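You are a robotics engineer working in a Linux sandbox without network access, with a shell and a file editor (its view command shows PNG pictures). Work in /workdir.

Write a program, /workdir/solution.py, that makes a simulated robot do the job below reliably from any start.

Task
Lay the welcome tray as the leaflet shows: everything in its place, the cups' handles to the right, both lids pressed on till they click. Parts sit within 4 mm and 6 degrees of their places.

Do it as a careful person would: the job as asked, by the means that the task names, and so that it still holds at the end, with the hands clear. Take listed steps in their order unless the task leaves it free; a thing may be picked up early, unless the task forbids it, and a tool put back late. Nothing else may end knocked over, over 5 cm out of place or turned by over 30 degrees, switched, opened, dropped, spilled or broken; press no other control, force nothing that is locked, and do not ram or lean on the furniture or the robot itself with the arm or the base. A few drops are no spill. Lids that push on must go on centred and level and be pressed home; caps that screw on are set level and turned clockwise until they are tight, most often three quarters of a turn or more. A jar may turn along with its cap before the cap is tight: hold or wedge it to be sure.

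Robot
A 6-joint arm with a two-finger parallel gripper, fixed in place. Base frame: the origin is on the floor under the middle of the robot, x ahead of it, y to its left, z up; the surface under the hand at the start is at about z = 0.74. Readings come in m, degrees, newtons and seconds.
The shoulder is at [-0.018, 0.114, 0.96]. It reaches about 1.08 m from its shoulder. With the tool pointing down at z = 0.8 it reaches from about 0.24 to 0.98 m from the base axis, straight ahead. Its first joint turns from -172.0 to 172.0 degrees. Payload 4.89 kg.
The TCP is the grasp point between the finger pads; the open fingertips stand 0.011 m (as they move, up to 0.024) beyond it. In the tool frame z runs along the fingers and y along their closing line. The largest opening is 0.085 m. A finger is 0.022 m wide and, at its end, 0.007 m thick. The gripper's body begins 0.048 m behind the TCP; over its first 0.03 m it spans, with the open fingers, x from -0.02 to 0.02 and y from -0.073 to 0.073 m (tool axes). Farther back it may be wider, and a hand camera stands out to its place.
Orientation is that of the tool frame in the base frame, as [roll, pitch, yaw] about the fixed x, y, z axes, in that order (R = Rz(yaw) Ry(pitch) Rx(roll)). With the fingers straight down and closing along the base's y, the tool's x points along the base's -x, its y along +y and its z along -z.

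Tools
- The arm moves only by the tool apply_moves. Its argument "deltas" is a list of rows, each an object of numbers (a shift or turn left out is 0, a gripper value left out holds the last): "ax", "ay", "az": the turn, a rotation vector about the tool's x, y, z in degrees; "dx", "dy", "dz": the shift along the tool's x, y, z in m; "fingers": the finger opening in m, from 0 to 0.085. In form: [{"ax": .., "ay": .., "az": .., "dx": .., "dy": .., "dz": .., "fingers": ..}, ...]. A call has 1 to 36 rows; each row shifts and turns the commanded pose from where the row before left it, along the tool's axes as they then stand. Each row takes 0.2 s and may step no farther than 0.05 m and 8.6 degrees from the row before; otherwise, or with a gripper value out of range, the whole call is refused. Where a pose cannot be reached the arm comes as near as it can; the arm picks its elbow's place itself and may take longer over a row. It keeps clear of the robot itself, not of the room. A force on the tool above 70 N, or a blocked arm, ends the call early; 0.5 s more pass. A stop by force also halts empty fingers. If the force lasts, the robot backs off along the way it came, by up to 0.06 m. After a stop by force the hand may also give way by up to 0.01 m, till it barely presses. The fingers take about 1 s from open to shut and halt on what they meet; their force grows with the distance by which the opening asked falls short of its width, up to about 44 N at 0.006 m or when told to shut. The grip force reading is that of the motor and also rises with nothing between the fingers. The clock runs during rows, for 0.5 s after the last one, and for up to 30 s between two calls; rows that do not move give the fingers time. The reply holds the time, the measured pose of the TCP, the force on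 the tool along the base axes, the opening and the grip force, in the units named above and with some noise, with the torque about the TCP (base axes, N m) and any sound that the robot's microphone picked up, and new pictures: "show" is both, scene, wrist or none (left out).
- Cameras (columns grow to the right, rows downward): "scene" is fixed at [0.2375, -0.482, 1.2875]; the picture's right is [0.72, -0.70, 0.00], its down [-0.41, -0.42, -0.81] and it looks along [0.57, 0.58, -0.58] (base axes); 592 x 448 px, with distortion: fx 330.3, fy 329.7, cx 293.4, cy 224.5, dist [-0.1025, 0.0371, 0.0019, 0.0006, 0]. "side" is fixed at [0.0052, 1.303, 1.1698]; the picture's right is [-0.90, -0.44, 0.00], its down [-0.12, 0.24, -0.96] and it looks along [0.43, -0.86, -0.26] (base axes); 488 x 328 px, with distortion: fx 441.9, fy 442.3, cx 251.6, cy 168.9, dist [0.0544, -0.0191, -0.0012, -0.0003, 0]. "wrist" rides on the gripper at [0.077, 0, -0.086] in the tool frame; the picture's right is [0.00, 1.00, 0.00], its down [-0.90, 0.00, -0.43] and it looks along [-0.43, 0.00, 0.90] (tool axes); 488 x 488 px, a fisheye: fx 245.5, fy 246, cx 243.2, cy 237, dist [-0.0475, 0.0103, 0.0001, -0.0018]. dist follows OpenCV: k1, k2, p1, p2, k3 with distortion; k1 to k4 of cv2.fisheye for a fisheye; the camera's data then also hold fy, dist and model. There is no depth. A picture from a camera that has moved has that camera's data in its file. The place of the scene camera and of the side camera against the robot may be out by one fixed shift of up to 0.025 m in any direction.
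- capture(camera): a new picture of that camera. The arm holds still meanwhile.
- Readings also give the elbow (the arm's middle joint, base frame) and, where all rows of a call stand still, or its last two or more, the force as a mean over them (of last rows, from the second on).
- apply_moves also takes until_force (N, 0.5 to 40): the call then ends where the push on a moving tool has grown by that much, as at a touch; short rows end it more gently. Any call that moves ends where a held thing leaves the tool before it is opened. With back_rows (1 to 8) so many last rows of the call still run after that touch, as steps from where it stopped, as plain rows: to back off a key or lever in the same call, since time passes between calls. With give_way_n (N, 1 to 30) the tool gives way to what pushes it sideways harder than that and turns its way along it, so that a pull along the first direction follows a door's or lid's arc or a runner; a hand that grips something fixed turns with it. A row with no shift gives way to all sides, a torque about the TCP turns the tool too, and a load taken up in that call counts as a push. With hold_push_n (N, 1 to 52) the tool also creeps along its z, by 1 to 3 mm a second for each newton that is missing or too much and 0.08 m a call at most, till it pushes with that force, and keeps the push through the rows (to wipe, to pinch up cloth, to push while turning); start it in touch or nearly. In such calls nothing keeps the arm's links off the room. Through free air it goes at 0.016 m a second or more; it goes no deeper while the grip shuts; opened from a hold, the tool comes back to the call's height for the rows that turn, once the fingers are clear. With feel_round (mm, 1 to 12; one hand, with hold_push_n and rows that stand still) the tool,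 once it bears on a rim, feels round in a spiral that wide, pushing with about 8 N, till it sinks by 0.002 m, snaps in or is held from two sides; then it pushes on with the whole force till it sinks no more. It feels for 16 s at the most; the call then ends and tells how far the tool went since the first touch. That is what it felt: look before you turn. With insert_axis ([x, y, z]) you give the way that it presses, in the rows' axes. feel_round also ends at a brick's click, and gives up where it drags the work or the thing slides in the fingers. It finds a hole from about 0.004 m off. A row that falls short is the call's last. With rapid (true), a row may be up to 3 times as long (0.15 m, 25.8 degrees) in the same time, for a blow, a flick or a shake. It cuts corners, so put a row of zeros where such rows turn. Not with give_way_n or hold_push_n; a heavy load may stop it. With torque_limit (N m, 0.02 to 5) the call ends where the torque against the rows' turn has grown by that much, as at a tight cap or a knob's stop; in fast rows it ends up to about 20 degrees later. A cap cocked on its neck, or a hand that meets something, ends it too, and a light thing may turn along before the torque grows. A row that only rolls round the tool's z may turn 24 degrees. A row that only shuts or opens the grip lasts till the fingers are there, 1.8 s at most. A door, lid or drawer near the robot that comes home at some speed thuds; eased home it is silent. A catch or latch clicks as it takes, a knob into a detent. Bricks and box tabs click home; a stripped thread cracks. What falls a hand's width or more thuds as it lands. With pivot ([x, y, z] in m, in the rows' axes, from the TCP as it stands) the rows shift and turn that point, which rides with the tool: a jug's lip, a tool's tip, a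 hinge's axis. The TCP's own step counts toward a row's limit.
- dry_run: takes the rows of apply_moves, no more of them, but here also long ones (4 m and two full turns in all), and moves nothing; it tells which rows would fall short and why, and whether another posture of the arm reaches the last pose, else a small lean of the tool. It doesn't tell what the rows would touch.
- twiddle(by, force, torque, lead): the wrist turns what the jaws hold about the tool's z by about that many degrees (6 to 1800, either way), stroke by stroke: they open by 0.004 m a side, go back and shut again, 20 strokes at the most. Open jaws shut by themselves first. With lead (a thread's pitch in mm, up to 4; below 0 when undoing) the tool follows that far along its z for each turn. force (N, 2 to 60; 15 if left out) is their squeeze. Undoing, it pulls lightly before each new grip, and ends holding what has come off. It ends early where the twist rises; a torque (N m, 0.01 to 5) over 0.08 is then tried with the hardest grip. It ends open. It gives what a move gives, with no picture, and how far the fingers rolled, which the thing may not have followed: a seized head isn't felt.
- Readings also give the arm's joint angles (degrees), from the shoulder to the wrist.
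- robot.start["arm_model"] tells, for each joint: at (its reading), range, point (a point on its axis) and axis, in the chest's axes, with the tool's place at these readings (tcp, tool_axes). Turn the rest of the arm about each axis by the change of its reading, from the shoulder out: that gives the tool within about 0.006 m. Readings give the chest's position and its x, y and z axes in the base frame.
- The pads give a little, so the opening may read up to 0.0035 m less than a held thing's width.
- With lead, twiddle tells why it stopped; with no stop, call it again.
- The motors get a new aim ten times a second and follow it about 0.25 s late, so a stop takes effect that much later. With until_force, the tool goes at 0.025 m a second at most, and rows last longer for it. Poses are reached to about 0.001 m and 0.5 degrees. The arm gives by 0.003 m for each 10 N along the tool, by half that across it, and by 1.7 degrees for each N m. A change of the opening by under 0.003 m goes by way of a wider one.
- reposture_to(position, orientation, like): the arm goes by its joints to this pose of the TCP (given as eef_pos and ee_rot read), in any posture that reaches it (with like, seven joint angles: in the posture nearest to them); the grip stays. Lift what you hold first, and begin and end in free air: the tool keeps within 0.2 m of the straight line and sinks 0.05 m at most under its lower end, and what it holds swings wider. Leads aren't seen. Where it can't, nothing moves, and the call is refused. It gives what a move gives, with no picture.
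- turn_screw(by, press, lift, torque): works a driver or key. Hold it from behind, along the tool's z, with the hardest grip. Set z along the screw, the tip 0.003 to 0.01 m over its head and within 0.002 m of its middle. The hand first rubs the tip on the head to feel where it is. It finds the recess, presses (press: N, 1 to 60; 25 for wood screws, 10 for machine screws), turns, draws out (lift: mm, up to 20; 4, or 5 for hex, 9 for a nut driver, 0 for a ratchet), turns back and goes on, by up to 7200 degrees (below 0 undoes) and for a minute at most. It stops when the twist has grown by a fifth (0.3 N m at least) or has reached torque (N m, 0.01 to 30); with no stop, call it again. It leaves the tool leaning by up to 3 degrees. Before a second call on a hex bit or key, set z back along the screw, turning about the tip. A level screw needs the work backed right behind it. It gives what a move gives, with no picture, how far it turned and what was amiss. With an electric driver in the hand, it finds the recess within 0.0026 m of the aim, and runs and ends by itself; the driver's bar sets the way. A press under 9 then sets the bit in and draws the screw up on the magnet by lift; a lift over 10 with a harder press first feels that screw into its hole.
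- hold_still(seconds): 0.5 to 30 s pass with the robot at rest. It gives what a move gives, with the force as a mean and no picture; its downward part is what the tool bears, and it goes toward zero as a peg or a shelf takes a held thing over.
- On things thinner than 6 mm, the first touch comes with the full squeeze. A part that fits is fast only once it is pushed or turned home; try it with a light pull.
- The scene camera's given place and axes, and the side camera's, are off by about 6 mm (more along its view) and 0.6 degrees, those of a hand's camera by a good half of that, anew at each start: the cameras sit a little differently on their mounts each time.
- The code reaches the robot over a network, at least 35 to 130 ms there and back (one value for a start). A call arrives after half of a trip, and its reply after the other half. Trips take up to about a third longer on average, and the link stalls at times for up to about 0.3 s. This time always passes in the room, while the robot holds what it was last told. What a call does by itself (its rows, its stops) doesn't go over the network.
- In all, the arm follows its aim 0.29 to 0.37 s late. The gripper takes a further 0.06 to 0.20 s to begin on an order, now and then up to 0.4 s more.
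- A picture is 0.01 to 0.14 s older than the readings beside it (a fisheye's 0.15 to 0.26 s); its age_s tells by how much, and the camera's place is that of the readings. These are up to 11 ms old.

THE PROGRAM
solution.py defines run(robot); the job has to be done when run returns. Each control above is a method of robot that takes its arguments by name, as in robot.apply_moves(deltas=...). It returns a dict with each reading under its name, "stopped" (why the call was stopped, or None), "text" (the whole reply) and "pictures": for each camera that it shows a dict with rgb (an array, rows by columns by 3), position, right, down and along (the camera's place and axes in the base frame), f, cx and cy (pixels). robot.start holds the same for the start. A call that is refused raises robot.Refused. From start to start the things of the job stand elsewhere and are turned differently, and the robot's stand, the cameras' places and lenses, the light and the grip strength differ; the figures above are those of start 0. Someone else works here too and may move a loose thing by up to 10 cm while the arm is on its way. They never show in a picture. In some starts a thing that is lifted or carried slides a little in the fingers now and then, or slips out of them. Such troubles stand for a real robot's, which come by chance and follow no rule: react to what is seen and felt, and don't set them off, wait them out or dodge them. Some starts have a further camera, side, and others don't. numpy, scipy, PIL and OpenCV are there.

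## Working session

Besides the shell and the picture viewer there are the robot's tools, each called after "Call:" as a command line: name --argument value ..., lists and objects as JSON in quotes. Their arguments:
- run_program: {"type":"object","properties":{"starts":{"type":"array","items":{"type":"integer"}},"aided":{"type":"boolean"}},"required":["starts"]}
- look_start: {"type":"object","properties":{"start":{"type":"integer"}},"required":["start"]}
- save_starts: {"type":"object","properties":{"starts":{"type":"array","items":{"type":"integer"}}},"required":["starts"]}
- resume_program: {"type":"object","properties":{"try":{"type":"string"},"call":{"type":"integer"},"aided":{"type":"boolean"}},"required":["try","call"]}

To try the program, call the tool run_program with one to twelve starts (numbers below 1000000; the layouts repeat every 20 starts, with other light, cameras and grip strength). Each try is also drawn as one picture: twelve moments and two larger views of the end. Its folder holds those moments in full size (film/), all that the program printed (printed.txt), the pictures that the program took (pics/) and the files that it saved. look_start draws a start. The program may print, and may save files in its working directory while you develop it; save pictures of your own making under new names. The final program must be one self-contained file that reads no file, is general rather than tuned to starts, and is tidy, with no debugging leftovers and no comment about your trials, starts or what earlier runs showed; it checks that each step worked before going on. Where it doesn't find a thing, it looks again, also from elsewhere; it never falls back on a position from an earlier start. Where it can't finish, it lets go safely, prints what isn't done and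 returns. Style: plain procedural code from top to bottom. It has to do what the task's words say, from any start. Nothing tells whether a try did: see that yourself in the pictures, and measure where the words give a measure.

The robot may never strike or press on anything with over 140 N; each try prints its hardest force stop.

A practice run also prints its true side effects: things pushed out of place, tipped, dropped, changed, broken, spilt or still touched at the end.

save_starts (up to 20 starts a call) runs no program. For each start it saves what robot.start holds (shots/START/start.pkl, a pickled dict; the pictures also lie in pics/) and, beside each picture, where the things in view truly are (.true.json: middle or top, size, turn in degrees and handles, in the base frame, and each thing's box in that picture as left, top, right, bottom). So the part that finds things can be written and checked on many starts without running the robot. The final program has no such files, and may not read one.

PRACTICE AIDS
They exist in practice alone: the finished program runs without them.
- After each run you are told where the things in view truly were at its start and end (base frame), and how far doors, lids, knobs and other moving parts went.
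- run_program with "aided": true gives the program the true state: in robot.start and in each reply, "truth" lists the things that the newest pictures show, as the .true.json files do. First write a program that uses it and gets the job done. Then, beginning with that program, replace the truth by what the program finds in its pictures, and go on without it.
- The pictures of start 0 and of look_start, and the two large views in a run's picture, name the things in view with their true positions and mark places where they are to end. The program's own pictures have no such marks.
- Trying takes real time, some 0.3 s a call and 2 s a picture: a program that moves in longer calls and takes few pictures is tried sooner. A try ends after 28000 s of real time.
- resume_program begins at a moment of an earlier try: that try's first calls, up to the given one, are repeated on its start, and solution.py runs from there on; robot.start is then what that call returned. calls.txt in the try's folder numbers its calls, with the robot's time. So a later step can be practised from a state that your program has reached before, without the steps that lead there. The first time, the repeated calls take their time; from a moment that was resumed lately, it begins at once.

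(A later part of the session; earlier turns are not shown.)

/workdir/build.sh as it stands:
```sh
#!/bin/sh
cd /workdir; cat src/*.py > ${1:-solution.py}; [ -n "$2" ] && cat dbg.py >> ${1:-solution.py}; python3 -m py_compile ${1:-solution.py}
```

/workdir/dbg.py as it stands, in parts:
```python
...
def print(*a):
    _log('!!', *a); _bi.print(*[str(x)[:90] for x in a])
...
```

```bash
cd /workdir; cat src/e_arm.py src/f_survey.py
```

```text
# ---------------------------------------------------------------- the arm

SHOULDER = np.array([0.06, 0.0, 0.96])
WIDE = 0.085
TIME_LIMIT = 3600
ROW_KEYS = ("dx", "dy", "dz", "ax", "ay", "az")


class Setback(Exception):
    """A step did not go as it should."""


def check_time(job):
    if job["reading"]["clock"] > TIME_LIMIT:
        raise TimeoutError("it takes too long")


def raised(pose, height):
    return shift(z=height) @ pose


def wrist_of(position, axis):
    """The wrist's centre, and the sideways and inward directions of the arm there."""
    centre = position - 0.242 * axis
    out = centre - SHOULDER
    swing = np.arctan2(out[1], out[0]) - np.arcsin(min(1.0, 0.1333 / np.hypot(out[0], out[1])))
    side = np.array([-np.sin(swing), np.cos(swing), 0.0])
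    return centre, side, unit(np.cross(side, axis))


def roll_of(pose):
    """The angle of the last joint."""
    inward = wrist_of(pose[:3, 3], pose[:3, 2])[2]
    return np.degrees(np.arctan2(-inward @ pose[:3, 1], inward @ pose[:3, 0]))


def reachable(pose, slack=0.0):
    centre, side, inward = wrist_of(pose[:3, 3], pose[:3, 2])
    stretch = np.linalg.norm(centre + 0.0997 * inward - 0.1333 * side - SHOULDER)
    return (0.16 - slack < stretch < 0.797 + slack and np.hypot(*(centre - SHOULDER)[:2]) > 0.21 - slack
            and abs(roll_of(pose)) < 160 + 1000 * slack and abs(side @ pose[:3, 2]) < 0.8 + 10 * slack)


def pose_between(a, b, share):
    """A pose on the straight way from a to b, on which the last joint keeps within its range."""
    position, axis = a[:3, 3] + share * (b - a)[:3, 3], unit(a[:3, 2] + share * (b - a)[:3, 2])
    inward = wrist_of(position, axis)[2]
    pose = shift(*position)
    pose[:3, :3] = np.c_[inward, np.cross(axis, inward), axis]
    return pose @ turn(Z, (1 - share) * roll_of(a) + share * roll_of(b))


def poses_along(stops, pace):
    """Poses through the stops, at most the pace apart and turned by at most 8 degrees from one to the next."""
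    poses = [stops[0]]
    for a, b in zip(stops, stops[1:]):
        count, excess = 0, 2.0
        while excess > 1 and count < 200:
            count = int(np.clip(count * excess, count + 1, 200))
            leg = [a] + [pose_between(a, b, (k + 1) / count) for k in range(count)]
            steps = np.array([to_twist(inverse(p) @ q) for p, q in zip(leg, leg[1:])])
            excess = max(np.linalg.norm(steps[:, :3], axis=1).max() / pace, np.linalg.norm(steps[:, 3:], axis=1).max() / 0.14)
        poses += leg[1:]
    return poses


def take_reading(job, reply):
    job["reading"] = reply
    job["tool"] = shift(*reply["eef_pos"])
    job["tool"][:3, :3] = Rotation.from_euler("xyz", reply["ee_rot"], degrees=True).as_matrix()
    miss = to_twist(inverse(job["aim"]) @ job["tool"])
    if reply["stopped"] or np.linalg.norm(miss[:3]) > 0.0025 or np.linalg.norm(miss[3:]) > 0.02:
        job["aim"] = job["tool"]
    sounds = " ".join(line for line in reply["text"].splitlines() if line.startswith("heard"))
    job["heard"] = job["heard"] or "snap" in sounds or "click" in sounds
    if job["held"]:
        job["held"]["pose"] = job["tool"] @ job["in hand"]
        if reply["opening"] < job["grip"] - 0.003 or "left the tool" in (reply["stopped"] or ""):
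            job["held"]["lost"], job["held"] = True, None
            raise Setback("it slipped out of the fingers")


def send(job, rows, **options):
    """Run the rows; True if they ran to their end."""
    for first in range(0, len(rows), 36):
        take_reading(job, job["robot"].apply_moves(deltas=rows[first:first + 36], **options))
        if job["reading"]["stopped"]:
            return False
    return True


def move(job, stops, pace=0.04, **options):
    """Take the tool through the stops; True if nothing stopped it.

    Rows count from the commanded pose, the aim. The arm lands a little off it, differently at each place,
    so the aim is only drawn part of the way to the reading, and only after long moves.
    """
    poses = poses_along([job["aim"]] + stops, pace)
    steps = [to_twist(inverse(a) @ b) for a, b in zip(poses, poses[1:])]
    rows = [dict(zip(ROW_KEYS, np.r_[step[:3], np.degrees(step[3:])].tolist())) for step in steps]
    job["aim"] = stops[-1]
    arrived = send(job, rows, **options)
    if np.linalg.norm((poses[-1] - poses[0])[:3, 3]) > 0.01:
        job["aim"] = job["aim"] @ from_twist(0.25 * to_twist(inverse(job["aim"]) @ job["tool"]))
    return arrived


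def set_fingers(job, *openings):
    send(job, [row for opening in openings for row in ({"fingers": float(np.clip(opening, 0, WIDE))}, {"dz": 0.0})])


def look(job):
    """A picture from the hand at rest."""
    send(job, [{"dz": 0.0}] * 2, show="wrist")
    view = make_view(job["reading"]["pictures"]["wrist"], job["tool"], job["reading"]["opening"], job["mount"])
    return view if job["table"] is None else develop(view, job["table"])


# ---------------------------------------------------------------- keeping clear

def all_but(job, things):
    return [thing for thing in job["things"] if not any(thing is other for other in things)]


def obstacles(job, but=()):
    """The solids of the table, of the wall behind the leaflet and of the things."""
    things = all_but(job, but)
    walls = [box(thing["pose"][0, 3] + 0.68, 0, 0, 2, 0.5, 2) for thing in things if thing["kind"] == "leaflet"]
    return solids_of(things) + walls + [TABLE_TOP]


def clearance(poses, balls, solids):
    """The smallest gap between the solids and the wrist or the balls, which ride with the tool, at the poses."""
    centres, radii = [], []
    for pose in poses:
        centre, side, inward = wrist_of(pose[:3, 3], pose[:3, 2])
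        centres += [apply(pose, balls[:, :3]), centre + 0.0997 * inward - np.outer([0, 0.07, 0.14], side)]
        radii += [balls[:, 3], np.full(3, 0.075)]
    centres, radii = np.vstack(centres), np.concatenate(radii)
    low, high = (centres - radii[:, None]).min(0), (centres + radii[:, None]).max(0)
    near = [solid for solid in solids
            if np.linalg.norm(solid[1][:3, 3] - np.clip(solid[1][:3, 3], low, high)) < np.linalg.norm(solid[2]) + 0.03]
    return (distance_to(near, centres) - radii).min()


def loose_things(job):
    return [thing for thing in job["things"] if thing["shape"]["holds"] and not thing["base"] and thing is not job["held"]]


def haunts(job):
    """Drums that cover wherever the loose things may have been moved to unseen."""
    drums = []
    for thing in loose_things(job):
        top = min(apply(thing["pose"], thing["shape"]["hull"])[:, 2].max(), TABLE + 0.09)
        drums.append((True, shift(*thing["pose"][:2, 3], TABLE), np.array([0.15, 0.15, top - TABLE])))
    return drums


def tucked(pose):
    """The pose brought high up and to an easy reach."""
    out = (wrist_of(pose[:3, 3], pose[:3, 2])[0] - SHOULDER)[:2]
    return shift(*0.55 * unit(out) - out, max(0, TABLE + 0.24 - pose[2, 3])) @ pose


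def find_way(job, goal):
    """The stops between going up and coming down at the goal, on the lowest way that keeps clear of everything."""
    start, held = job["aim"], job["held"]
    balls = hand_balls(job["reading"]["opening"])
    if held:
        hull = apply(job["in hand"], held["shape"]["hull"])
        balls = np.vstack([balls, np.c_[hull, np.zeros(len(hull))]])
    solids, slack = obstacles(job, [held]) + haunts(job), 0.008 if reachable(start, 0.008) else 0.02
    lowest = max(min(start[2, 3], goal[2, 3]), 0 if held else TABLE + 0.12)
    ways = [(rise + 0.05 * bend, rise, bend) for rise in np.arange(0, 0.32, 0.01) for bend in range(5)]
    for _, rise, bend in sorted(ways):
        a, b = (raised(pose, max(0, lowest + rise - pose[2, 3])) for pose in (start, goal))
        detours = [[]] + [[shift(-inward) @ pose_between(a, b, 0.5)] for inward in (0.1, 0.2, 0.3)]
        stops = [a] + (detours + [[tucked(a), tucked(b)]])[bend] + [b]
        if all(reachable(pose, slack) for pose in stops):
            across = poses_along(stops, 0.02)
            if all(reachable(pose, slack) for pose in across) and clearance(across, balls, solids) > 0.015:
                return stops
    raise Setback("there is no clear way")


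def travel(job, goal):
    """Go up, across and down to the goal."""
    way, held = find_way(job, goal), job["held"]
    pace, guard = 0.025 if held else 0.04, dict(until_force=8) if held or goal[2, 3] < TABLE + 0.1 else {}
    for stops, options in ((way[:1], {}), (way[1:], {}), ([goal], guard)):
        if np.abs(stops[-1] - job["aim"]).max() > 0.004 and not move(job, stops, pace, **options):
            raise Setback("the arm was stopped on its way")
    if np.linalg.norm((job["tool"] - goal)[:3, 3]) > 0.006:
        raise Setback("the arm fell short")


def look_at(job, spot, height, yaw=0.0):
    """A picture of the spot on the table from that height, as steeply as the arm's reach and the room allow."""
    for lean in range(0, 50, 8):
        for facing in (yaw, heading(np.array(spot[:2]) - SHOULDER[:2])):
            eye = shift(*spot[:2], TABLE + height) @ turn(Z, facing) @ shift(-height * np.tan(np.radians(5 + lean)))
            pose = eye @ DOWN @ turn(Y, -lean) @ shift(*-CAMERA[:3, 3])
            if reachable(pose) and clearance([pose], hand_balls(WIDE), obstacles(job)) > 0.02:
                travel(job, pose)
                return [look(job)]
    return []


# ---------------------------------------------------------------- taking stock

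STOCK = (["red pack", "green pack", "yellow pack", "cup", "cup", "coffee canister", "sugar canister"] + 4 * ["milk"]
         + ["rack", "lid", "lid", "divider stand", "spoon stand"])


def find_tray(job):
    """Look along the table till the tray shows; gives the pictures taken."""
    views = []
    for row in ([(0.5, 0.4), (0.5, 0.0), (0.5, -0.4)], [(0.55, -0.75), (0.55, -0.2), (0.55, 0.2), (0.55, 0.75)]):
        for spot in row if job["tool"][1, 3] > 0 else row[::-1]:
            views += look_at(job, spot, 0.39)
        job["table"] = table_colour(views)
        views = [develop(view, job["table"]) for view in views]
        tray = search("tray", views, [], (0.6, 0.0), 0.8)
        if tray["likeness"] > PRESENT:
            job["things"].append(tray)
            job["tray"] = tray
            return views
    raise Setback("the tray was not found")


def take_stock(job):
    """Find the tray, the camera's true mount and all the things."""
    views = find_tray(job)
    middle, things = job["tray"]["pose"][:2, 3].copy(), job["things"]
    for offset, height, yaw in (((0, 0.1), 0.3, -90), ((-0.04, 0), 0.22, 0), ((0, -0.1), 0.3, 90), ((0.05, 0), 0.39, 0)):
        views += look_at(job, middle + offset, height, yaw)
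    job["mount"] = fit_mount(things, views, job["mount"], (7, 5, 3, 2, 1.5))
    leaflet = search("leaflet", views, things, middle + (0.33, 0), 0.25)
    if leaflet["likeness"] > 0.4:
        things.append(leaflet)
    missing = list(STOCK)
    for tour in ([(-0.08, -0.4), (0.18, -0.4), (0.18, 0.42), (-0.08, 0.42)],
                 [(-0.15, 0.55), (0.05, 0.3), (0.3, 0.5), (-0.15, 0), (0.3, -0.5), (0.05, -0.3), (-0.15, -0.55)]):
        for offset in tour if missing else []:
            views += look_at(job, middle + offset, 0.33 if leaflet["likeness"] > 0.4 else 0.39)
        for kind in list(missing):
            thing = search(kind, views, things, middle, 0.7)
            if thing["likeness"] > LIKELY:
                things.append(thing)
                missing.remove(kind)
    job["mount"] = fit_mount(things, views, job["mount"], (3, 2, 1.5))
    places = [thing["pose"][:2, 3] for thing in things if thing["kind"] != "leaflet"]
    job["area"] = np.min(places, axis=0), np.max(places, axis=0)
    for stand in list(things):
        things += [new_thing(stand["kind"].split()[0], stand["pose"] @ slot) for slot in stand["shape"].get("slots", [])]
    for kind in missing:
        kinds = 2 * kind.split()[:1] if "stand" in kind else [kind]
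        things += [new_thing(kind, shift(*middle), lost=True) for kind in kinds]


def table_spots(job, spacing, margin):
    """A grid over the area that the things stood on, widened by the margin."""
    spans = [np.linspace(low - margin, high + margin, int((high - low + 2 * margin) / spacing) + 2)
             for low, high in zip(*job["area"])]
    return np.stack(np.meshgrid(*spans), -1).reshape(-1, 2)
```

```bash
cd /workdir; cat src/g_handle.py
```

```text
# ---------------------------------------------------------------- keeping track

NUDGES = np.stack(np.meshgrid(np.arange(-20, 21, 2), np.arange(-20, 21, 2), [0]), -1).reshape(-1, 3) / 1000
SLIDES = np.stack(np.meshgrid(np.arange(-10, 11), [0], np.arange(-4, 17, 2)), -1).reshape(-1, 3) / 1000


def load_of(job, base):
    """The things that have been put on the base, or on those."""
    direct = [thing for thing in job["things"] if thing["base"] is base]
    return direct + [thing for carrier in direct for thing in load_of(job, carrier)]


def put_on(thing, base):
    thing["base"], thing["on base"] = base, inverse(base["pose"]) @ thing["pose"]


def carry_along(job, base):
    """Let the load follow the base."""
    for thing in load_of(job, base):
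        thing["pose"] = thing["base"]["pose"] @ thing["on base"]


def shows(view, thing, things):
    """Whether the view should show most of the thing from near by."""
    return np.linalg.norm(middle_of(thing) - view["eye"]) < 0.35 and share_in_sight(view, thing, things) > 0.6


def locate(job, thing, view):
    """Fit the thing to the view where it was, or near by if it shows clearly better there; gives the likeness."""
    things, before, tries = job["things"], thing["pose"], []
    if not upright(thing):
        fit(thing, [view], things, spread_of(0.0005, 0.0005, about_z=1), shift(*centre_of(thing)), (2, 1.5))
        return likeness(thing, [view], things)[0]
    scores = likeness(thing, [view], things, NUDGES)
    starts = [(before, 0), (shift(*NUDGES[np.argmax(scores - 3 * np.linalg.norm(NUDGES, axis=1))]) @ before, 0.06)]
    starts += [(before @ turn(Z, angle), 0.005) for angle in (-12, -8, -4, 4, 8, 12) if thing["kind"] == "cup"]
    for thing["pose"], cost in starts:
        fit_on_table(thing, [view], things)
        tries.append((likeness(thing, [view], things)[0] - cost, thing["pose"]))
    score, thing["pose"] = max(tries, key=lambda pair: pair[0])
    if score < PRESENT:
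        score, thing["pose"] = scores[len(NUDGES) // 2], before
    return score


def look_round(job, spot, height):
    """Pictures of the spot from four sides."""
    return [view for offset in ((0, 0.12), (-0.06, 0), (0, -0.12), (0.09, 0))
            for view in look_at(job, spot + offset, height)]


def find_again(job, thing):
    """Search ever wider round where the thing last was; it stays lost if it shows nowhere.

    The longer the search goes on, the less likeness will do. Much on the tray looks a little like a divider.
    """
    others = [other for other in all_but(job, [thing] + load_of(job, thing)) if not other["lost"]]
    last, best = centre_of(thing)[:2], dict(likeness=0.0)
    spots = sorted(table_spots(job, 0.2, 0.08), key=lambda spot: np.linalg.norm(spot - last))
    bar = CERTAIN + 0.06 * (thing["kind"] == "divider") + 0.03 * bool(thing["failed"])
    thing["lost"] = True
    set_fingers(job, WIDE)
    for count, spot in enumerate([last] + [spot for spot in spots if np.linalg.norm(spot - last) > 0.07], 1):
        check_time(job)
        found = thing
        for _ in range(2):
            found = search_fallen(found, look_round(job, spot, 0.225), others, spot)
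            centred, spot = np.linalg.norm(centre_of(found)[:2] - spot) < 0.06, centre_of(found)[:2]
            if centred or found["likeness"] < PRESENT:
                best = most_like([best, found])
                break
        if best["likeness"] > bar - min(0.015 * count, CERTAIN - LIKELY):
            thing.update(pose=best["pose"], home=best["pose"], lost=False)
            carry_along(job, thing)
            return
    thing["searches"] += 1


def review(job, view):
    """Bring the places of the loose things up to date; True if one had to be searched for."""
    things = job["things"]
    doubtful = [thing for thing in loose_things(job)
                if not thing["lost"] and shows(view, thing, things) and likeness(thing, [view], things)[0] < PRESENT]
    missed = [thing for thing in doubtful if locate(job, thing, view) < ABSENT]
    for thing in missed:
        thing["lost"] = True
    for thing in missed:
        find_again(job, thing)
    return bool(missed)


def follow_tray(job, view):
    """Fit the tray and its load to the view; False if it was gone and has been found elsewhere."""
    tray, before = job["tray"], job["tray"]["pose"]
    fit(tray, [view], job["things"], spread_of(0.002, 0.002, about_z=0.5))
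    there = likeness(tray, [view], job["things"])[0] > TRAY_SEEN
    if not there:
        others = all_but(job, [tray] + load_of(job, tray))
        found = search("tray", look_round(job, before[:2, 3], 0.33), others, before[:2, 3], 0.2)
        if found["likeness"] < TRAY_SEEN:
            tray["pose"] = before
            raise Setback("the tray was not found")
        tray["pose"] = found["pose"]
    carry_along(job, tray)
    return there or np.abs(tray["pose"] - before).max() < 0.002


def rated(thing, pose, view, others, cost, pads=None):
    """The thing at the pose, with its likeness less the cost; given the pads, it is first fitted between them."""
    thing = dict(thing, pose=pose, cost=cost)
    if pads is not None:
        fit(thing, [view], others, spread_of(0.001, 0.0003, 0.002, 0.5, 2, 2), pads, (3, 2, 1.5))
    return dict(thing, likeness=likeness(thing, [view], others)[0] - cost)


def fit_in_hand(job, view):
    """Find whether and how the held thing has slid between the pads; a cup may also have turned between them.

    The end of a spoon is easily mixed up with the rest under it, so all but its plain sinking must show clearly.
    """
    thing, others, tool, tries = job["held"], all_but(job, [job["held"]]), job["tool"], []
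    pads, start = tool @ shift(z=fingertip(job["reading"]["opening"]) - 0.006), thing["pose"]
    doubt, sinkings = (0.1, np.arange(1, 7) / 1000) if thing["kind"] == "spoon" else (0, [])
    for tilt in range(-36, 37, 3):
        pose, shifts = pads @ turn(Y, tilt) @ inverse(pads) @ start, SLIDES @ tool[:3, :3].T
        costs = np.abs(SLIDES) @ [6, 0, 3] + 0.004 * abs(tilt) + doubt
        scores = likeness(dict(thing, pose=pose), [view], others, shifts) - costs
        tries.append((scores.max(), tilt, shift(*shifts[scores.argmax()]) @ pose, costs[scores.argmax()]))
    best = most_like([rated(thing, start, view, others, -0.03)]
                     + [rated(thing, raised(start, -sunk), view, others, 6 * sunk) for sunk in sinkings]
                     + [rated(thing, pose, view, others, cost, pads) for _, _, pose, cost in sorted(tries)[-3:]])
    if thing["kind"] == "cup" and start[:3, 0] @ tool[:3, 0] > 0:
        poses = [best["pose"] @ turn(Z, angle) for angle in range(-15, 16, 3)]
        best = most_like([best] + [rated(thing, pose, view, others, max(0, best["cost"]), pads) for pose in poses])
    thing["pose"], job["in hand"] = best["pose"], inverse(tool) @ best["pose"]


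# ---------------------------------------------------------------- choosing a grasp

MOST_LEAN = 62


def backed(tool, distance):
    """The tool pose drawn back by the steepest way that is square to the closing line."""
    return shift(*distance * unit(Z - tool[2, 1] * tool[:3, 1])) @ tool


def awkwardness(tool):
    """The cost of a tool pose: it is best pointing down, shutting level and with its last joint in mid range."""
    tilt = tilt_of(tool, -Z)
    return tilt / 16 + (tilt / 53) ** 4 + 5 * abs(tool[2, 1]) + (roll_of(tool) / 180) ** 2


def grasp_room(tool, width, opening, solids, own):
    """The room that the hand has on its way down to the tool pose and while it shuts; -1 if out of reach."""
    way_down = [backed(tool, distance) for distance in (0, 0.012, 0.03, 0.06, 0.1)]
    if not (reachable(tool) and reachable(way_down[-1], 0.005)):
        return -1.0
    room = clearance([tool], hand_balls(width), solids)
    return room if room < 0 else min(room, clearance(way_down, hand_balls(opening), solids + own))


def tightness(room):
    return max(0, 0.0045 - room) / 0.002 if room > 0.001 else np.inf


def plan_grasp(job, thing, holds, goals_for):
    """The best of the holds that suits both where the thing is and one of the goals for that grasp, or None."""
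    solids, own = obstacles(job, [thing] + load_of(job, thing)), solids_of([thing])
    holds = [(one, tool_on(thing, one)) for one in holds]
    holds = [(one["cost"] + awkwardness(tool) + 2 * sum(one["grasp"] is grasp for grasp in thing["failed"]), one, tool)
             for one, tool in holds if tilt_of(tool, -Z) < MOST_LEAN and abs(tool[2, 1]) < 0.72]
    best, at_goal = dict(cost=np.inf), {}
    for cost, one, tool in sorted(holds, key=lambda entry: entry[0]):
        if cost >= best["cost"]:
            break
        grasp, width, tool = one["grasp"], one["width"], raised(tool, 0.002 if one["probe"] else 0)
        openings = width + np.array([0.005, 0.009, 0.016])
        room, opening = max((grasp_room(tool, width, opening, solids, own), opening) for opening in openings)
        cost += tightness(room)
        for goal_cost, goal in goals_for(grasp) if cost < best["cost"] else []:
            if cost + goal_cost >= best["cost"]:
                break
            tool = goal @ grasp
            total, key = cost + goal_cost + awkwardness(tool), (width, *np.round(tool.ravel(), 4))
            if total < best["cost"] and tilt_of(tool, -Z) < MOST_LEAN:
                if key not in at_goal:
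                    at_goal[key] = grasp_room(tool, width, width + 0.009, solids, solids_of([dict(thing, pose=goal)]))
                if total + tightness(at_goal[key]) < best["cost"]:
                    best = dict(one, cost=total + tightness(at_goal[key]), goal=goal, opening=opening)
    return best if "goal" in best else None


def free_spots(job, thing):
    """A few spots of bare table for the thing, well apart from each other; the best first."""
    spots = np.insert(table_spots(job, 0.02, 0), 2, TABLE, axis=1)
    room = distance_to(solids_of(all_but(job, [thing])), spots) - thing["shape"]["size"] / 2
    reach = np.linalg.norm(spots - SHOULDER, axis=1)
    cost = np.linalg.norm(spots - centre_of(thing), axis=1) / 2 + np.abs(reach - 0.6) - 5 * np.minimum(room, 0.09)
    chosen = []
    for spot in spots[room > 0.025][np.argsort(cost[room > 0.025])]:
        if len(chosen) < 4 and all(np.linalg.norm(spot - other) > 0.08 for other in chosen):
            chosen.append(spot)
    return chosen


def rests_for(thing, grasp, spots, tray):
    """Cost and pose for each way to set the thing down from the grasp.

    Best is upright and turned like the tray. Else it is left lying or upside down, pointing at the robot,
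    so that the hand can lean to it.
    """
    shape, is_spoon, rests = thing["shape"], thing["kind"] == "spoon", []
    centre, length = shape["hull"].mean(0), Y if is_spoon else Z
    hands = [(DOWN @ turn(Y, lean), 0.002) for lean in LEANS if abs(lean) < MOST_LEAN]
    hands += [(DOWN @ turn(X, roll), 0.008) for roll in (-35, 35) if is_spoon]
    for hand, drop in hands:
        pose = hand @ inverse(grasp)
        pose = on_table(thing, shift(*-apply(pose, centre)) @ pose)
        tilt, height = min(tilt_of(pose @ twin) for twin in shape["twins"]), apply(pose, centre)[2] - TABLE
        righted, lying = tilt < shape["rights"], abs(wrap(4 * tilt)) < 4 and height < centre[2] + 0.008
        elsewhere = [spot for spot in spots if lying and np.linalg.norm(spot - centre_of(thing)) > 0.06]
        for rank, spot in enumerate(spots if righted else elsewhere):
            for rest in [shift(*spot[:2], drop) @ turn(Z, yaw) @ pose for yaw in range(0, 360, 45)]:
                if righted:
                    extra = 2 * (shape["period"] == 360) * (1 - rest[:3, 0] @ tray["pose"][:3, 0])
                else:
                    extra = 28 + 200 * height + 4 * unit(spot - SHOULDER) @ rest[:3, :3] @ length
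                rests.append((tilt / 6 + rank / 2 + extra, rest))
    return sorted(rests, key=lambda rest: rest[0])


def plan_rest(job, thing, holds):
    spots = free_spots(job, thing)
    return plan_grasp(job, thing, holds, lambda grasp: rests_for(thing, grasp, spots, job["tray"]))


# ---------------------------------------------------------------- picking and placing

PECKS = np.array([(0.8, 0, 0), (-0.8, 0, 0), (0, 0.8, 0), (0, -0.8, 0), (1.7, 0, 0), (-1.7, 0, 0)]) / 1000


def close_look(job, tool, width):
    """A picture of what is at the tool pose: from over it, from beside a thin thing, upright if the pose leans."""
    for view in look_at(job, tool[:2, 3], 0.21) if tilt_of(tool, -Z) > 31 else []:
        return view
    travel(job, raised(tool, max(0.06, TABLE + 0.125 - tool[2, 3])) @ shift(y=0.035 if width < 0.008 else 0))
    return look(job)


def go_down_on(job, tool, plan):
    """Bring the open fingers round the thing; False if they touch something before they are there."""
    if tilt_of(tool, -Z) > 31:
        travel(job, backed(tool, 0.06))
    free = (move(job, [backed(tool, job["tool"][2, 3] - tool[2, 3])], 0.02)
            and all(move(job, [backed(tool, distance)], 0.01, until_force=5) for distance in (0.006, 0)))
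    reached = free or np.linalg.norm((job["tool"] - tool)[:3, 3]) < 0.003
    if reached and plan["probe"]:
        advance = fingertip(plan["width"]) - fingertip(plan["opening"])
        touched = not move(job, [backed(tool, -0.004 - advance)], 0.001, until_force=3)
        move(job, [job["tool"] @ shift(z=0.001 - advance) if touched else tool])
    return reached


def lies_farther_along(job, thing, view):
    """Whether the gripped thing shows clearly better when it is shifted well along the pads."""
    along, others = unit(np.cross(job["tool"][:3, 1], Z)), all_but(job, [thing])
    half = np.ptp(apply(thing["pose"], thing["shape"]["hull"]) @ along) / 2
    slides = np.arange(-half, half, 0.002)
    scores = np.array([likeness(dict(thing, pose=shift(*by * along) @ thing["pose"]), [view], others) for by in slides])
    return scores.max() > max(PRESENT, scores[np.abs(slides) < 0.008].max() + 0.1)


def pick(job, thing, plan):
    """Look at the thing closely, go down on it and take it."""
    width, places = plan["width"], [other["pose"] for other in job["things"]]
    job["grip"] = width
    set_fingers(job, plan["opening"])
    view = close_look(job, tool_on(thing, plan), width)
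    thing["lost"] = locate(job, thing, view) < PRESENT
    if thing["lost"] or review(job, view):
        raise Setback("something has been moved")
    if max(np.linalg.norm((other["pose"] - pose)[:3, 3]) for other, pose in zip(job["things"], places)) > 0.005:
        raise Setback("something has shifted")
    tool = tool_on(thing, plan)
    reached = go_down_on(job, tool, plan)
    if reached:
        set_fingers(job, width - (0.0045 if thing["kind"] == "milk" or "pack" in thing["kind"] else 0.008))
    if not reached or not -0.0025 < job["reading"]["opening"] - width < (0.0025 if upright(thing) else 0.005):
        thing["failed"].append(plan["grasp"])
        thing["lost"] = True
        raise Setback("the fingers missed it" if reached else "the hand touched something")
    along_pads = to_twist(inverse(job["tool"]) @ tool) * [1, 0, 1, 0, 1, 0]
    thing["pose"] = job["tool"] @ from_twist(along_pads) @ inverse(plan["grasp"])
    view, across = look(job), shift(*thing["pose"][:3, 3]) @ turn(Z, heading(tool[:3, 1]))
    fit(thing, [view], job["things"], spread_of(0.001, 0.0004, about_z=1 if thing["shape"]["period"] else 0), across)
    thing["lost"] = lies_farther_along(job, thing, view)
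    if thing["lost"]:
        raise Setback("it is not in the fingers as it should be")
    thing["home"], thing["base"] = thing["pose"], None
    job["held"], job["in hand"], job["grip"] = thing, inverse(job["tool"]) @ thing["pose"], job["reading"]["opening"]


def let_go(job):
    """Loosen the grip so that the thing settles, open the fingers a little more and go up."""
    job["held"], width = None, max(job["reading"]["opening"], job["grip"])
    set_fingers(job, width + 0.003, width + 0.009)
    move(job, [backed(job["aim"], max(0.0, TABLE + 0.135 - job["tool"][2, 3]))], 0.02)


def lower(job, seat, depth, leads):
    """Line up over the seat at the leads above its mouth, try the mouth lightly, and go down till the thing bears."""
    legs = [(depth + lead, 0.004, 4) for lead in leads] + [(depth - 0.002, 0.001, 3), (-0.008, 0.004, 5)]
    for height, pace, force in legs:
        if not move(job, [raised(seat, height)], pace, until_force=force):
            break


def press_home(job, seat, depth, clicks):
    """Whether the held thing has sunk into its seat; one that clicks is pressed till it does."""
    above = job["tool"][2, 3] - seat[2, 3]
    if not clicks:
        return above < min(depth / 2, 0.012)
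    for force in (20, 35):
        if above < 0.7 * depth and (force == 20 or not job["heard"]):
            move(job, [raised(job["tool"], -0.016)], 0.002, until_force=force)
    return job["heard"]


def insert(job, seat, depth, clicks, effort):
    """Lower the held thing into its seat; from effort 1 on also a little to its sides, and from 2 on by feel."""
    job["heard"] = False
    lower(job, seat, depth, (0.015, 0.004))
    home = press_home(job, seat, depth, clicks)
    for peck in PECKS if effort > 0 else []:
        if not home:
            move(job, [raised(job["tool"], 0.003)], 0.003)
            lower(job, shift(*job["held"]["pose"][:3, :3] @ peck) @ seat, depth, [0.003])
            home = press_home(job, seat, depth, clicks)
    if effort > 1 and not home:
        down = (-job["tool"][2, :3]).tolist()
        send(job, [{"dz": 0.0}] * 30, hold_push_n=8, feel_round=2 * effort - 1, insert_axis=down)
        home = press_home(job, seat, depth, clicks)
    return home


def place(job, goal, depth, base=None):
    """Carry the held thing over the goal, lower it by the depth of the fit and let go; gives the tool's pose there."""
    thing, on_base = job["held"], inverse(base["pose"]) @ goal if base else None
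    edge_on = thing["kind"] == "divider" and job["grip"] < 0.008
    for effort in (0, 0) if not base else (0, 1, 1) if edge_on else (0, 1, 2, 3):
        goal = base["pose"] @ on_base if base else goal
        travel(job, raised(goal @ inverse(job["in hand"]), depth + 0.02))
        view = look(job)
        if base and not follow_tray(job, view):
            continue
        if not edge_on:
            fit_in_hand(job, view)
        if base and base is not job["tray"]:
            fit(base, [view], job["things"], spread_of(0.001, 0.001, about_z=0.5 if base["shape"]["period"] else 0))
            put_on(base, job["tray"])
        seat = (base["pose"] @ on_base if base else goal) @ inverse(job["in hand"])
        if insert(job, seat, depth, bool(base) and thing["kind"] == "lid", effort):
            thing["pose"] = thing["home"] = seat @ job["in hand"]
            carry_along(job, thing)
            let_go(job)
            return seat
        move(job, [raised(job["tool"], 0.008), raised(seat, depth + 0.02)], 0.01)
    raise Setback("it did not go in")


def set_aside(job, thing):
    """Put the thing on bare table, as upright as the hand can turn it in one go; False if there is no way."""
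    plan = plan_rest(job, thing, thing["shape"]["holds"])
    if plan:
        pick(job, thing, plan)
        place(job, plan["goal"], 0.016)
        thing["failed"] = []
        find_again(job, thing)
    return bool(plan)
```

```bash
cd /workdir; cat src/h_run.py; cat dbg.py | head -120
```

```text
# ---------------------------------------------------------------- the job

# The leaflet's steps: the part, the thing that it goes on, its place there, and how deep it sinks in.
STEPS = ([("rack", "tray", shift(*RACK_WELL, FLOOR), 0.009)]
         + [("divider", "rack", shift(x, 0, 0.004), 0.032) for x in (-0.025, 0.025)]
         + [(colour + " pack", "rack", shift(x, 0, 0.004), 0.054)
            for colour, x in (("red", -0.05), ("green", 0), ("yellow", 0.05))]
         + [(kind + " canister", "tray", shift(*well, FLOOR), 0.009)
            for kind, well in zip(("coffee", "sugar"), CANISTER_WELLS)]
         + [("lid", kind + " canister", shift(z=0.052), 0.008) for kind in ("coffee", "sugar")]
         + [("milk", "tray", shift(*well, FLOOR), 0.009) for well in MILK_WELLS]
         + [("cup", "tray", shift(*well, FLOOR), 0.009) for well in CUP_WELLS]
         + [("spoon", "tray", shift(*rest, 0.0215), 0.005) for rest in SPOON_RESTS])
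FAINT = ("divider", "cup")  # These stand out little from the tray.
TOLERANCES = dict(lid=(0.008, 9), spoon=(0.0024, 3.5))  # The click vouches for a lid; nothing stops a spoon lengthways.
MOST_TRIES = 14


def goal_of(step):
    return step["base"]["pose"] @ step["place"]


def in_place(step):
    """Whether the step's part is well within the tolerance of its place."""
    off = to_twist(inverse(goal_of(step)) @ nearest_twin(step["thing"], goal_of(step)))
    turned = off[3:] if step["thing"]["shape"]["period"] else off[3:5]
    distance, angle = TOLERANCES.get(step["kind"], (0.0032, 3.5))
    return np.linalg.norm(off[:3]) < distance and np.degrees(np.linalg.norm(turned)) < angle


def inspect(job, step):
    """Look closely at the part that has been put in, from all sides if in doubt; the step is done if it sits right."""
    thing = step["thing"]
    for _ in range(2):
        view = close_look(job, step["base"]["pose"] @ step["tool"], step["width"])
        if follow_tray(job, view):
            break
    sure = locate(job, thing, view) > (PRESENT if thing["kind"] in FAINT else CERTAIN) and in_place(step)
    if not sure:
        find_again(job, thing)
    step["done"] = not thing["lost"] and in_place(step)
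    thing["base"] = None
    if step["done"]:
        thing["pose"] = nearest_twin(thing, goal_of(step))
        put_on(thing, step["base"])
    if sure:
        review(job, view)


def choose_part(job, step, steps):
    """The step's own part, else the free one of its kind that is nearest to the robot."""
    free = [thing for thing in loose_things(job)
            if thing["kind"] == step["kind"] and not any(thing is other["thing"] for other in steps)]
    return step["thing"] or min(free, key=lambda thing: (thing["lost"], np.linalg.norm(centre_of(thing) - SHOULDER)))


def crowding(job, thing, pose, within):
    """The other loose things that are that near to the thing at the pose; the nearest first."""
    hull = apply(pose, thing["shape"]["hull"])
    gaps = [(distance_to(solids_of([other]), hull).min(), other) for other in loose_things(job)
            if other is not thing and not other["lost"]]
    return [other for gap, other in sorted(gaps, key=lambda pair: pair[0]) if gap < within]


def try_step(job, step, steps):
    """Bring the part to its place, or first make that possible; False if there is no way."""
    thing = step["thing"] = choose_part(job, step, steps)
    if thing["lost"] and thing["searches"] < 2:
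        find_again(job, thing)
    if thing["lost"]:
        return False
    if any(set_aside(job, other) for other in crowding(job, thing, goal_of(step), 0.015)):
        return True
    goals = [(0, goal_of(step) @ twin) for twin in thing["shape"]["twins"]]
    ready = upright(thing) or thing["kind"] == "divider"
    holds = [one for one in thing["shape"]["holds"] if ready and not one["probe"]]
    plan = plan_grasp(job, thing, holds, lambda grasp: goals)
    if not plan:
        loose = crowding(job, thing, goal_of(step), 0.05) + [thing] + crowding(job, thing, thing["pose"], 0.08)
        if any(set_aside(job, one) for one in loose):
            return True
        thing["lost"] = True
        return False
    pick(job, thing, plan)
    seat = place(job, plan["goal"], step["depth"], step["base"])
    step["tool"], step["width"] = inverse(step["base"]["pose"]) @ seat, plan["width"]
    inspect(job, step)
    return True


def withdraw(job):
    """Set down whatever is still held, right where the hand is, and take the hand up clear of everything."""
    try:
        if job["held"]:
            job["held"]["lost"] = True
            move(job, [raised(job["tool"], TABLE - job["tool"][2, 3])], 0.005, until_force=4)
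    except Setback as setback:
        print(f"While setting it down: {setback}")
    let_go(job)
    clear = raised(job["tool"], max(0.0, TABLE + 0.2 - job["tool"][2, 3]))
    if reachable(clear):
        move(job, [clear])


def recover(job):
    """After a setback: put down what is held, get clear, and look round."""
    thing = job["held"]
    try:
        if thing:
            plan = plan_rest(job, thing, [new_hold(inverse(job["in hand"]), job["grip"])])
            place(job, plan["goal"] if plan else thing["home"], 0.016)
            thing["lost"] = True
        else:
            let_go(job)
        for view in look_at(job, job["tool"][:2, 3], 0.27):
            review(job, view)
    except Setback:
        withdraw(job)


def check_tray(job, steps):
    """Look over the tray, and closely at each part that does not seem to be in its place any more."""
    doubtful = []
    for view in look_at(job, job["tray"]["pose"][:2, 3], 0.27):
        follow_tray(job, view)
        for step in [step for step in steps if step["done"]]:
            share, score = share_in_sight(view, step["thing"], job["things"]), locate(job, step["thing"], view)
            right = score > (PRESENT if step["kind"] in FAINT else 0.6) and in_place(step)
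            if share > 0.6 and not right or share > 0.3 and score < ABSENT:
                doubtful.append(step)
            carry_along(job, job["tray"])
    for step in doubtful:
        inspect(job, step)


def open_steps(job, steps):
    """The steps that are not done, have tries left, and build on a thing that is in place."""
    return [step for step in steps if not step["done"] and step["tries"] < MOST_TRIES
            and (step["base"] is job["tray"] or step["base"]["base"])]


def work_through(job, steps):
    """Try the first open step till none is left; where one takes many tries, check the tray in between."""
    for step in steps:
        step["tries"], step["base"] = 0, next(thing for thing in job["things"] if thing["kind"] == step["on"])
    while open_steps(job, steps):
        check_time(job)
        step = open_steps(job, steps)[0]
        step["tries"] += 1
        try:
            if step["tries"] % 3 == 0:
                check_tray(job, steps)
            elif not try_step(job, step, steps):
                step["tries"] = MOST_TRIES
        except Setback as setback:
            print(f"{step['kind']}: {setback}")
            recover(job)


def run(robot):
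    job = dict(robot=robot, things=[], held=None, grip=0.0, aim=np.eye(4), mount=np.eye(4), table=None, heard=False)
    steps = [dict(kind=kind, on=on, place=pose, depth=depth, thing=None, done=False) for kind, on, pose, depth in STEPS]
    take_reading(job, robot.start)
    try:
        take_stock(job)
        for _ in range(3):
            work_through(job, steps)
            check_tray(job, steps)
            if all(step["done"] for step in steps):
                break
    except (Setback, TimeoutError, robot.Refused) as trouble:
        print(f"Giving up: {trouble}")
    withdraw(job)
    left = [step["kind"] for step in steps if not step["done"]]
    print("Not done: " + ", ".join(left) if left else "The tray is laid.")


# ================================================================ development only
import pickle as _pk, time as _tm, builtins as _bi, traceback as _tb
_N = dict(look=0, call=0)
def _log(*a):
    with open('log.txt', 'a') as f: _bi.print(*a, file=f)
def print(*a):
    _log('!!', *a); _bi.print(*[str(x)[:90] for x in a])
def _mm(v): return np.round(np.asarray(v) * 1000, 1).tolist()
def _tw(a, b):
    t = to_twist(inverse(a) @ b); return '%s %s' % (_mm(t[:3]), np.round(np.degrees(t[3:]), 1).tolist())
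def _wrap(name, after, before=lambda *a, **k: None):
    f = globals()[name]
    def g(*a, **k):
        b = before(*a, **k); t0 = _tm.process_time(); r = f(*a, **k); _N['dt'] = _tm.process_time() - t0; after(r, b, *a, **k); return r
    globals()[name] = g
def _reading(r, b, job, x):
    _N['call'] += 1
    snd = [l for l in x['text'].split('\n') if l.startswith(('heard', 'felt', 'feel'))]
    st = x['stopped'] or ''
    if st or snd or b != bool(job['held']) or abs(x['opening'] - _N.get('op', 0)) > .001 and x['grasp_force'] > 3:
        _log('    #%d t%.0f' % (_N['call'] - 1, x['clock']), x['eef_pos'], 'F', x['wrist_force'], 'op', x['opening'], x['grasp_force'], '|', 'touch' if 'as much as was asked' in st else st[:200], *snd, 'LOST' if b != bool(job['held']) else '')
    _N['op'] = x['opening']
_take = take_reading
def take_reading(job, x):
    b = bool(job['held'])
    try: _take(job, x)
    finally: _reading(None, b, job, x)
_wrap('send', lambda r, b, job, rows, **o: 'feel_round' in o and _log('    FEEL', job['reading']['eef_pos'], job['reading']['text'].split('\n')[-1][:250]))
def _look(v, b, job):
    _N['look'] += 1
    _pk.dump(dict(pic=job['reading']['pictures']['wrist'], opening=job['reading']['opening'], mount=job['mount'], table=job['table'], tool=job['tool'], call=_N['call'] - 1, truth=job['reading'].get('truth'),
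                  things=[(t['kind'], t['pose']) for t in job['things']], held=[i for i, t in enumerate(job['things']) if t is job['held']]), open('L%03d.pkl' % _N['look'], 'wb'))
_wrap('look', _look)
_wrap('take_stock', lambda r, b, job: _log('stock #%d' % (_N['call'] - 1), ' '.join('%s%.0f' % (t['kind'][:2], 100 * t.get('likeness', 0)) for t in job['things']), _tw(np.eye(4), job['mount'])))
_wrap('locate', lambda r, b, job, t, v: _log('  L%d locate ' % _N['look'], t['kind'], '%.2f' % r, _tw(b, t['pose']), 'at', _mm(t['pose'][:3, 3])), lambda job, t, v: t['pose'])
def _truth(job, t):
    word = t['kind'].split()[0]; h = t['shape']['hull']; c = apply(t['pose'], (h.min(0) + h.max(0)) / 2)
    near = [x for x in job['reading'].get('truth') or [] if isinstance(x, dict) and word in x['name'] and 'stand' not in x['name'] and 'centre' in x]
    if not near: return ''
    x = min(near, key=lambda x: np.linalg.norm(x['centre'] - c)); return 'truth err %s tilt %s' % (_mm(c - x['centre']), x.get('tilt'))
_wrap('find_again', lambda r, b, job, t: _log('  L%d FOUND' % _N['look'], not t['lost'], t['kind'], 'tilt %.0f' % tilt_of(t['pose']), _mm(centre_of(t)), 'moved', _mm(centre_of(t) - b), _truth(job, t)), lambda job, t: centre_of(t))
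_wrap('search_fallen', lambda r, b, t, V, T, mid: _log('    L%d search' % _N['look'], t['kind'], len(V), _mm(mid), '%.2f tilt %.0f' % (r['likeness'], tilt_of(r['pose'])), _mm(centre_of(r)), '%.0fs' % _N['dt']))
_wrap('set_aside', lambda *a: None, lambda job, t: _log(' ASIDE', t['kind'], '#%d' % (_N['call'] - 1)))
_wrap('follow_tray', lambda r, b, job, v: _log('  L%d tray %.2f' % (_N['look'], likeness(job['tray'], [v], job['things'])[0]), _tw(b, job['tray']['pose'])), lambda job, v: job['tray']['pose'])
_wrap('fit_in_hand', lambda r, b, job, v, *a: _log('  L%d in hand %.2f>%.2f' % (_N['look'], b[1], likeness(job['held'], [v], job['things'])[0]), '' if b[0] is job['held']['pose'] else 'SLID ' + _tw(b[0], job['held']['pose'])), lambda job, v, *a: (job['held']['pose'], likeness(job['held'], [v], job['things'])[0]))
def _plan(r, b, job, t, goals, *a):
    if not r: return _log('  NO PLAN', t['kind'], '%.0fs' % _N['dt'])
    _log('  plan cost %.1f lean %.0f>%.0f rolls %.0f %.0f tilt %.0f>%.0f at' % (r['cost'], tilt_of(t['pose'] @ r['grasp'], -Z), tilt_of(r['goal'] @ r['grasp'], -Z), roll_of(t['pose'] @ r['grasp']), roll_of(r['goal'] @ r['grasp']), tilt_of(t['pose']), tilt_of(r['goal'])), _mm(r['grasp'][:3, 3]), 'w %.3f open %.3f' % (r['width'], r['opening']), 'from', _mm(t['pose'][:3, 3]), '%.0fs' % _N['dt'])
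_wrap('plan_grasp', _plan)
_wrap('try_step', lambda *a, **k: None, lambda job, *a: _log('STEP', a[0]['kind'], '#%d t%.0f' % (_N['call'] - 1, job['reading']['clock'])))
_wrap('check_tray', lambda *a, **k: None, lambda job, *a: _log('CHECK', '#%d t%.0f' % (_N['call'] - 1, job['reading']['clock'])))
_wrap('press_home', lambda r, b, job, seat, depth, clicks: _log('  home', r, 'off seat', _mm((job['tool'] - seat)[:3, 3])))
_wrap('inspect', lambda r, b, job, step: _log('  inspect', step['done'], _tw(goal_of(step), step['thing']['pose'])))
_wrap('move', lambda r, b, job, stops, pace=0, **o: o.get('until_force') == 3 and job['held'] and _log('    mouth', r, _mm((job['tool'] - stops[-1])[:3, 3])))
_run = run
def run(robot):
    try: _run(robot); _log('END calls', _N['call'], 'looks', _N['look'], 'cpu %.0f' % _tm.process_time())
    except Exception: _log(_tb.format_exc()); raise
TIME_LIMIT = 2300
```

```bash
cd /workdir; cp -r src src_024; awk 'length > 120 {print FILENAME":"FNR": "length": "$0}' src/*.py; python3 -m pyflakes --version; cat ed.py; ./build.sh dev.py; python3 - <<'E'
import ast,re
s=open('/workdir/dev.py').read()
t=ast.parse(s)
names=[]
for n in t.body:
    if isinstance(n,(ast.FunctionDef,ast.ClassDef)): names.append(n.name)
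    elif isinstance(n,ast.Assign):
        for x in ast.walk(n.targets[0]):
            if isinstance(x,ast.Name): names.append(x.id)
used={}
for x in ast.walk(t):
    if isinstance(x,ast.Name) and isinstance(x.ctx,ast.Load): used[x.id]=used.get(x.id,0)+1
print('unused',[n for n in names if n not in used])
for f in ast.walk(t):
    if isinstance(f,ast.FunctionDef):
        loads={x.id for x in ast.walk(f) if isinstance(x,ast.Name) and isinstance(x.ctx,ast.Load)}
        st={x.id for x in ast.walk(f) if isinstance(x,ast.Name) and isinstance(x.ctx,ast.Store)}|{a.arg for a in f.args.args}
        u=[n for n in st-loads if n!='_']
        if u: print(f.name,u)
        sh=[n for n in st if n in names]
        if sh: print('shadow',f.name,sh)
E
```

```text
src/b_models.py:118: 121:     return np.c_[apply(pose, edges[:, :3]), edges[:, 3:6] @ pose[:3, :3].T, edges[:, 6:8], edges[:, 8:] @ pose[:3, :3].T]
src/b_models.py:145: 125:     return [box(x, y, 0, seat, 0.0116, 0.003)] + [box(x + dx, y, 0, seat + 0.005, 0.0022, 0.003) for dx in (-0.0094, 0.0094)]
src/b_models.py:176: 121:     return shape([tent], [moved_edges(board, np.vstack(edges))], dict(mat=apply(board, dark), white=apply(board, paper)),
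src/b_models.py:188: 132:     skin = dots(frame(0, 0, 0.036, 0.0765, 0.0272, step=0.004), *[frame(0, 0, z, 0.079, 0.029, step=0.012) for z in (0.012, 0.026)])
src/b_models.py:199: 122:     corners = [(np.array([-0.002, y, z]), np.array([0.002, y, z]), 0.004) for y in (-0.021, 0.021) for z in (0.004, 0.05)]
src/b_models.py:216: 128:     leaf = np.array([(8, 39.5), (-2, 35.7), (-8.3, 30.7), (-10.2, 24.5), (-8, 19.2), (-2, 20.2), (3.5, 25), (6, 32), (8, 39.5)])
src/b_models.py:217: 125:     plain = [(x, z) for x in (-14, 14) for z in (4, 20, 24, 32, 40)] + [(-4, 43), (0, 43), (4, 43), (0, 4), (0, 15), (0, 69)]
src/b_models.py:222: 131:     skin = np.vstack([apply(side, plain) for side in sides] + [dots(frame(0, 0, z, 0.014, 0.014, step=0.007)) for z in (0, 0.072)])
src/b_models.py:226: 129:     holds += [dict(one, grasp=shift(z=0.036) @ turn(X, 90) @ one["grasp"]) for one in hold((0, 0, 0), 0.004, 0.072, (0, 180), 2)]
src/b_models.py:261: 128:     bow = np.array([(31, 0, 59.5), (43, 0, 59.3), (49.5, 0, 55), (52, 0, 48), (52, 0, 35), (47.5, 0, 27), (31, 0, 23.5)]) / 1000
src/b_models.py:377: 124:     knuckle = [np.interp(opening, [0, 0.045, 0.085], values) for values in ([0.056, 0.063, 0.066], [-0.064, -0.08, -0.098])]
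src/b_models.py:400: 123:             balls += [(x, side * y, z, radius) for side in (-1, 1) for x in np.linspace(radius - width, width - radius, 3)]
src/c_vision.py:110: 129:             best = np.maximum(best, 1 / (1 + (((view["tint"] - np.float32(middle)) / np.float32(spread)) ** 2).sum(2) ** 2 / 25))
src/c_vision.py:146: 122:     return solids_of([other for other, gap in zip(others, gaps) if gap < thing["shape"]["size"] + other["shape"]["size"]])
src/c_vision.py:167: 129:     tones, hue = (sum(sample(view[key], strip + k * along, cv2.INTER_CUBIC) for k in (-1, 0, 1)) / 3 for key in ("tones", "hue"))
src/c_vision.py:168: 126:     rise = np.where(edges[:, 7:8] > 0, np.abs(hue[:, 4:] - hue[:, :-4]), np.linalg.norm(tones[:, 4:] - tones[:, :-4], axis=2))
src/c_vision.py:173: 127:     merit = is_peak * sample(view["free"], strip)[:, 2:-2] * strength / (strength + 0.08) * np.exp(-0.5 * (steps / reach) ** 2)
src/c_vision.py:191: 129:         step = np.linalg.solve((rows.T * heed) @ rows + np.diag(spread ** -2.0), (rows.T * heed) @ misses - so_far / spread ** 2)
src/d_find.py:143: 122:     skin = {colour: points[::len(points) // 16 + 1] for colour, points in skin_in_view(thing, eye).items() if len(points)}
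src/d_find.py:164: 122:         for yaw in np.arange(0, max(shape["period"], 1) if rest[2, 2] > 0.99 else 360, min(12, np.degrees(0.006 / size))):
src/e_arm.py:62: 126:             excess = max(np.linalg.norm(steps[:, :3], axis=1).max() / pace, np.linalg.norm(steps[:, 3:], axis=1).max() / 0.14)
src/e_arm.py:147: 123:     return [thing for thing in job["things"] if thing["shape"]["holds"] and not thing["base"] and thing is not job["held"]]
src/f_survey.py:27: 121:     for offset, height, yaw in (((0, 0.1), 0.3, -90), ((-0.04, 0), 0.22, 0), ((0, -0.1), 0.3, 90), ((0.05, 0), 0.39, 0)):
src/f_survey.py:47: 121:         things += [new_thing(stand["kind"].split()[0], stand["pose"] @ slot) for slot in stand["shape"].get("slots", [])]
class F:
    def __init__(s,name): s.p='/workdir/src/'+name+'.py'; s.t=open(s.p).read()
    def rep(s,a,b):
        assert a in s.t,a
        s.t=s.t.replace(a,b); open(s.p,'w').write(s.t); return s
    def between(s,a,b,new):
        i=s.t.index(a); j=s.t.index(b,i) if b else len(s.t)
        s.t=s.t[:i]+new+s.t[j:]; open(s.p,'w').write(s.t); return s
    def fn(s,name,new):
        i=s.t.index('def %s('%name); j=s.t.index('\n\n\n',i) if '\n\n\n' in s.t[i:] else len(s.t.rstrip())
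        s.t=s.t[:i]+new.strip('\n')+s.t[j:] if new else s.t[:i]+s.t[j+3:]; open(s.p,'w').write(s.t); return s
unused ['run']
shadow tilt_of ['upright']
shadow make_view ['outline']
shadow sweep ['shape']
shadow guesses ['shape']
shadow take_reading ['line']
shadow rests_for ['shape']
python3.13: No module named pyflakes
```

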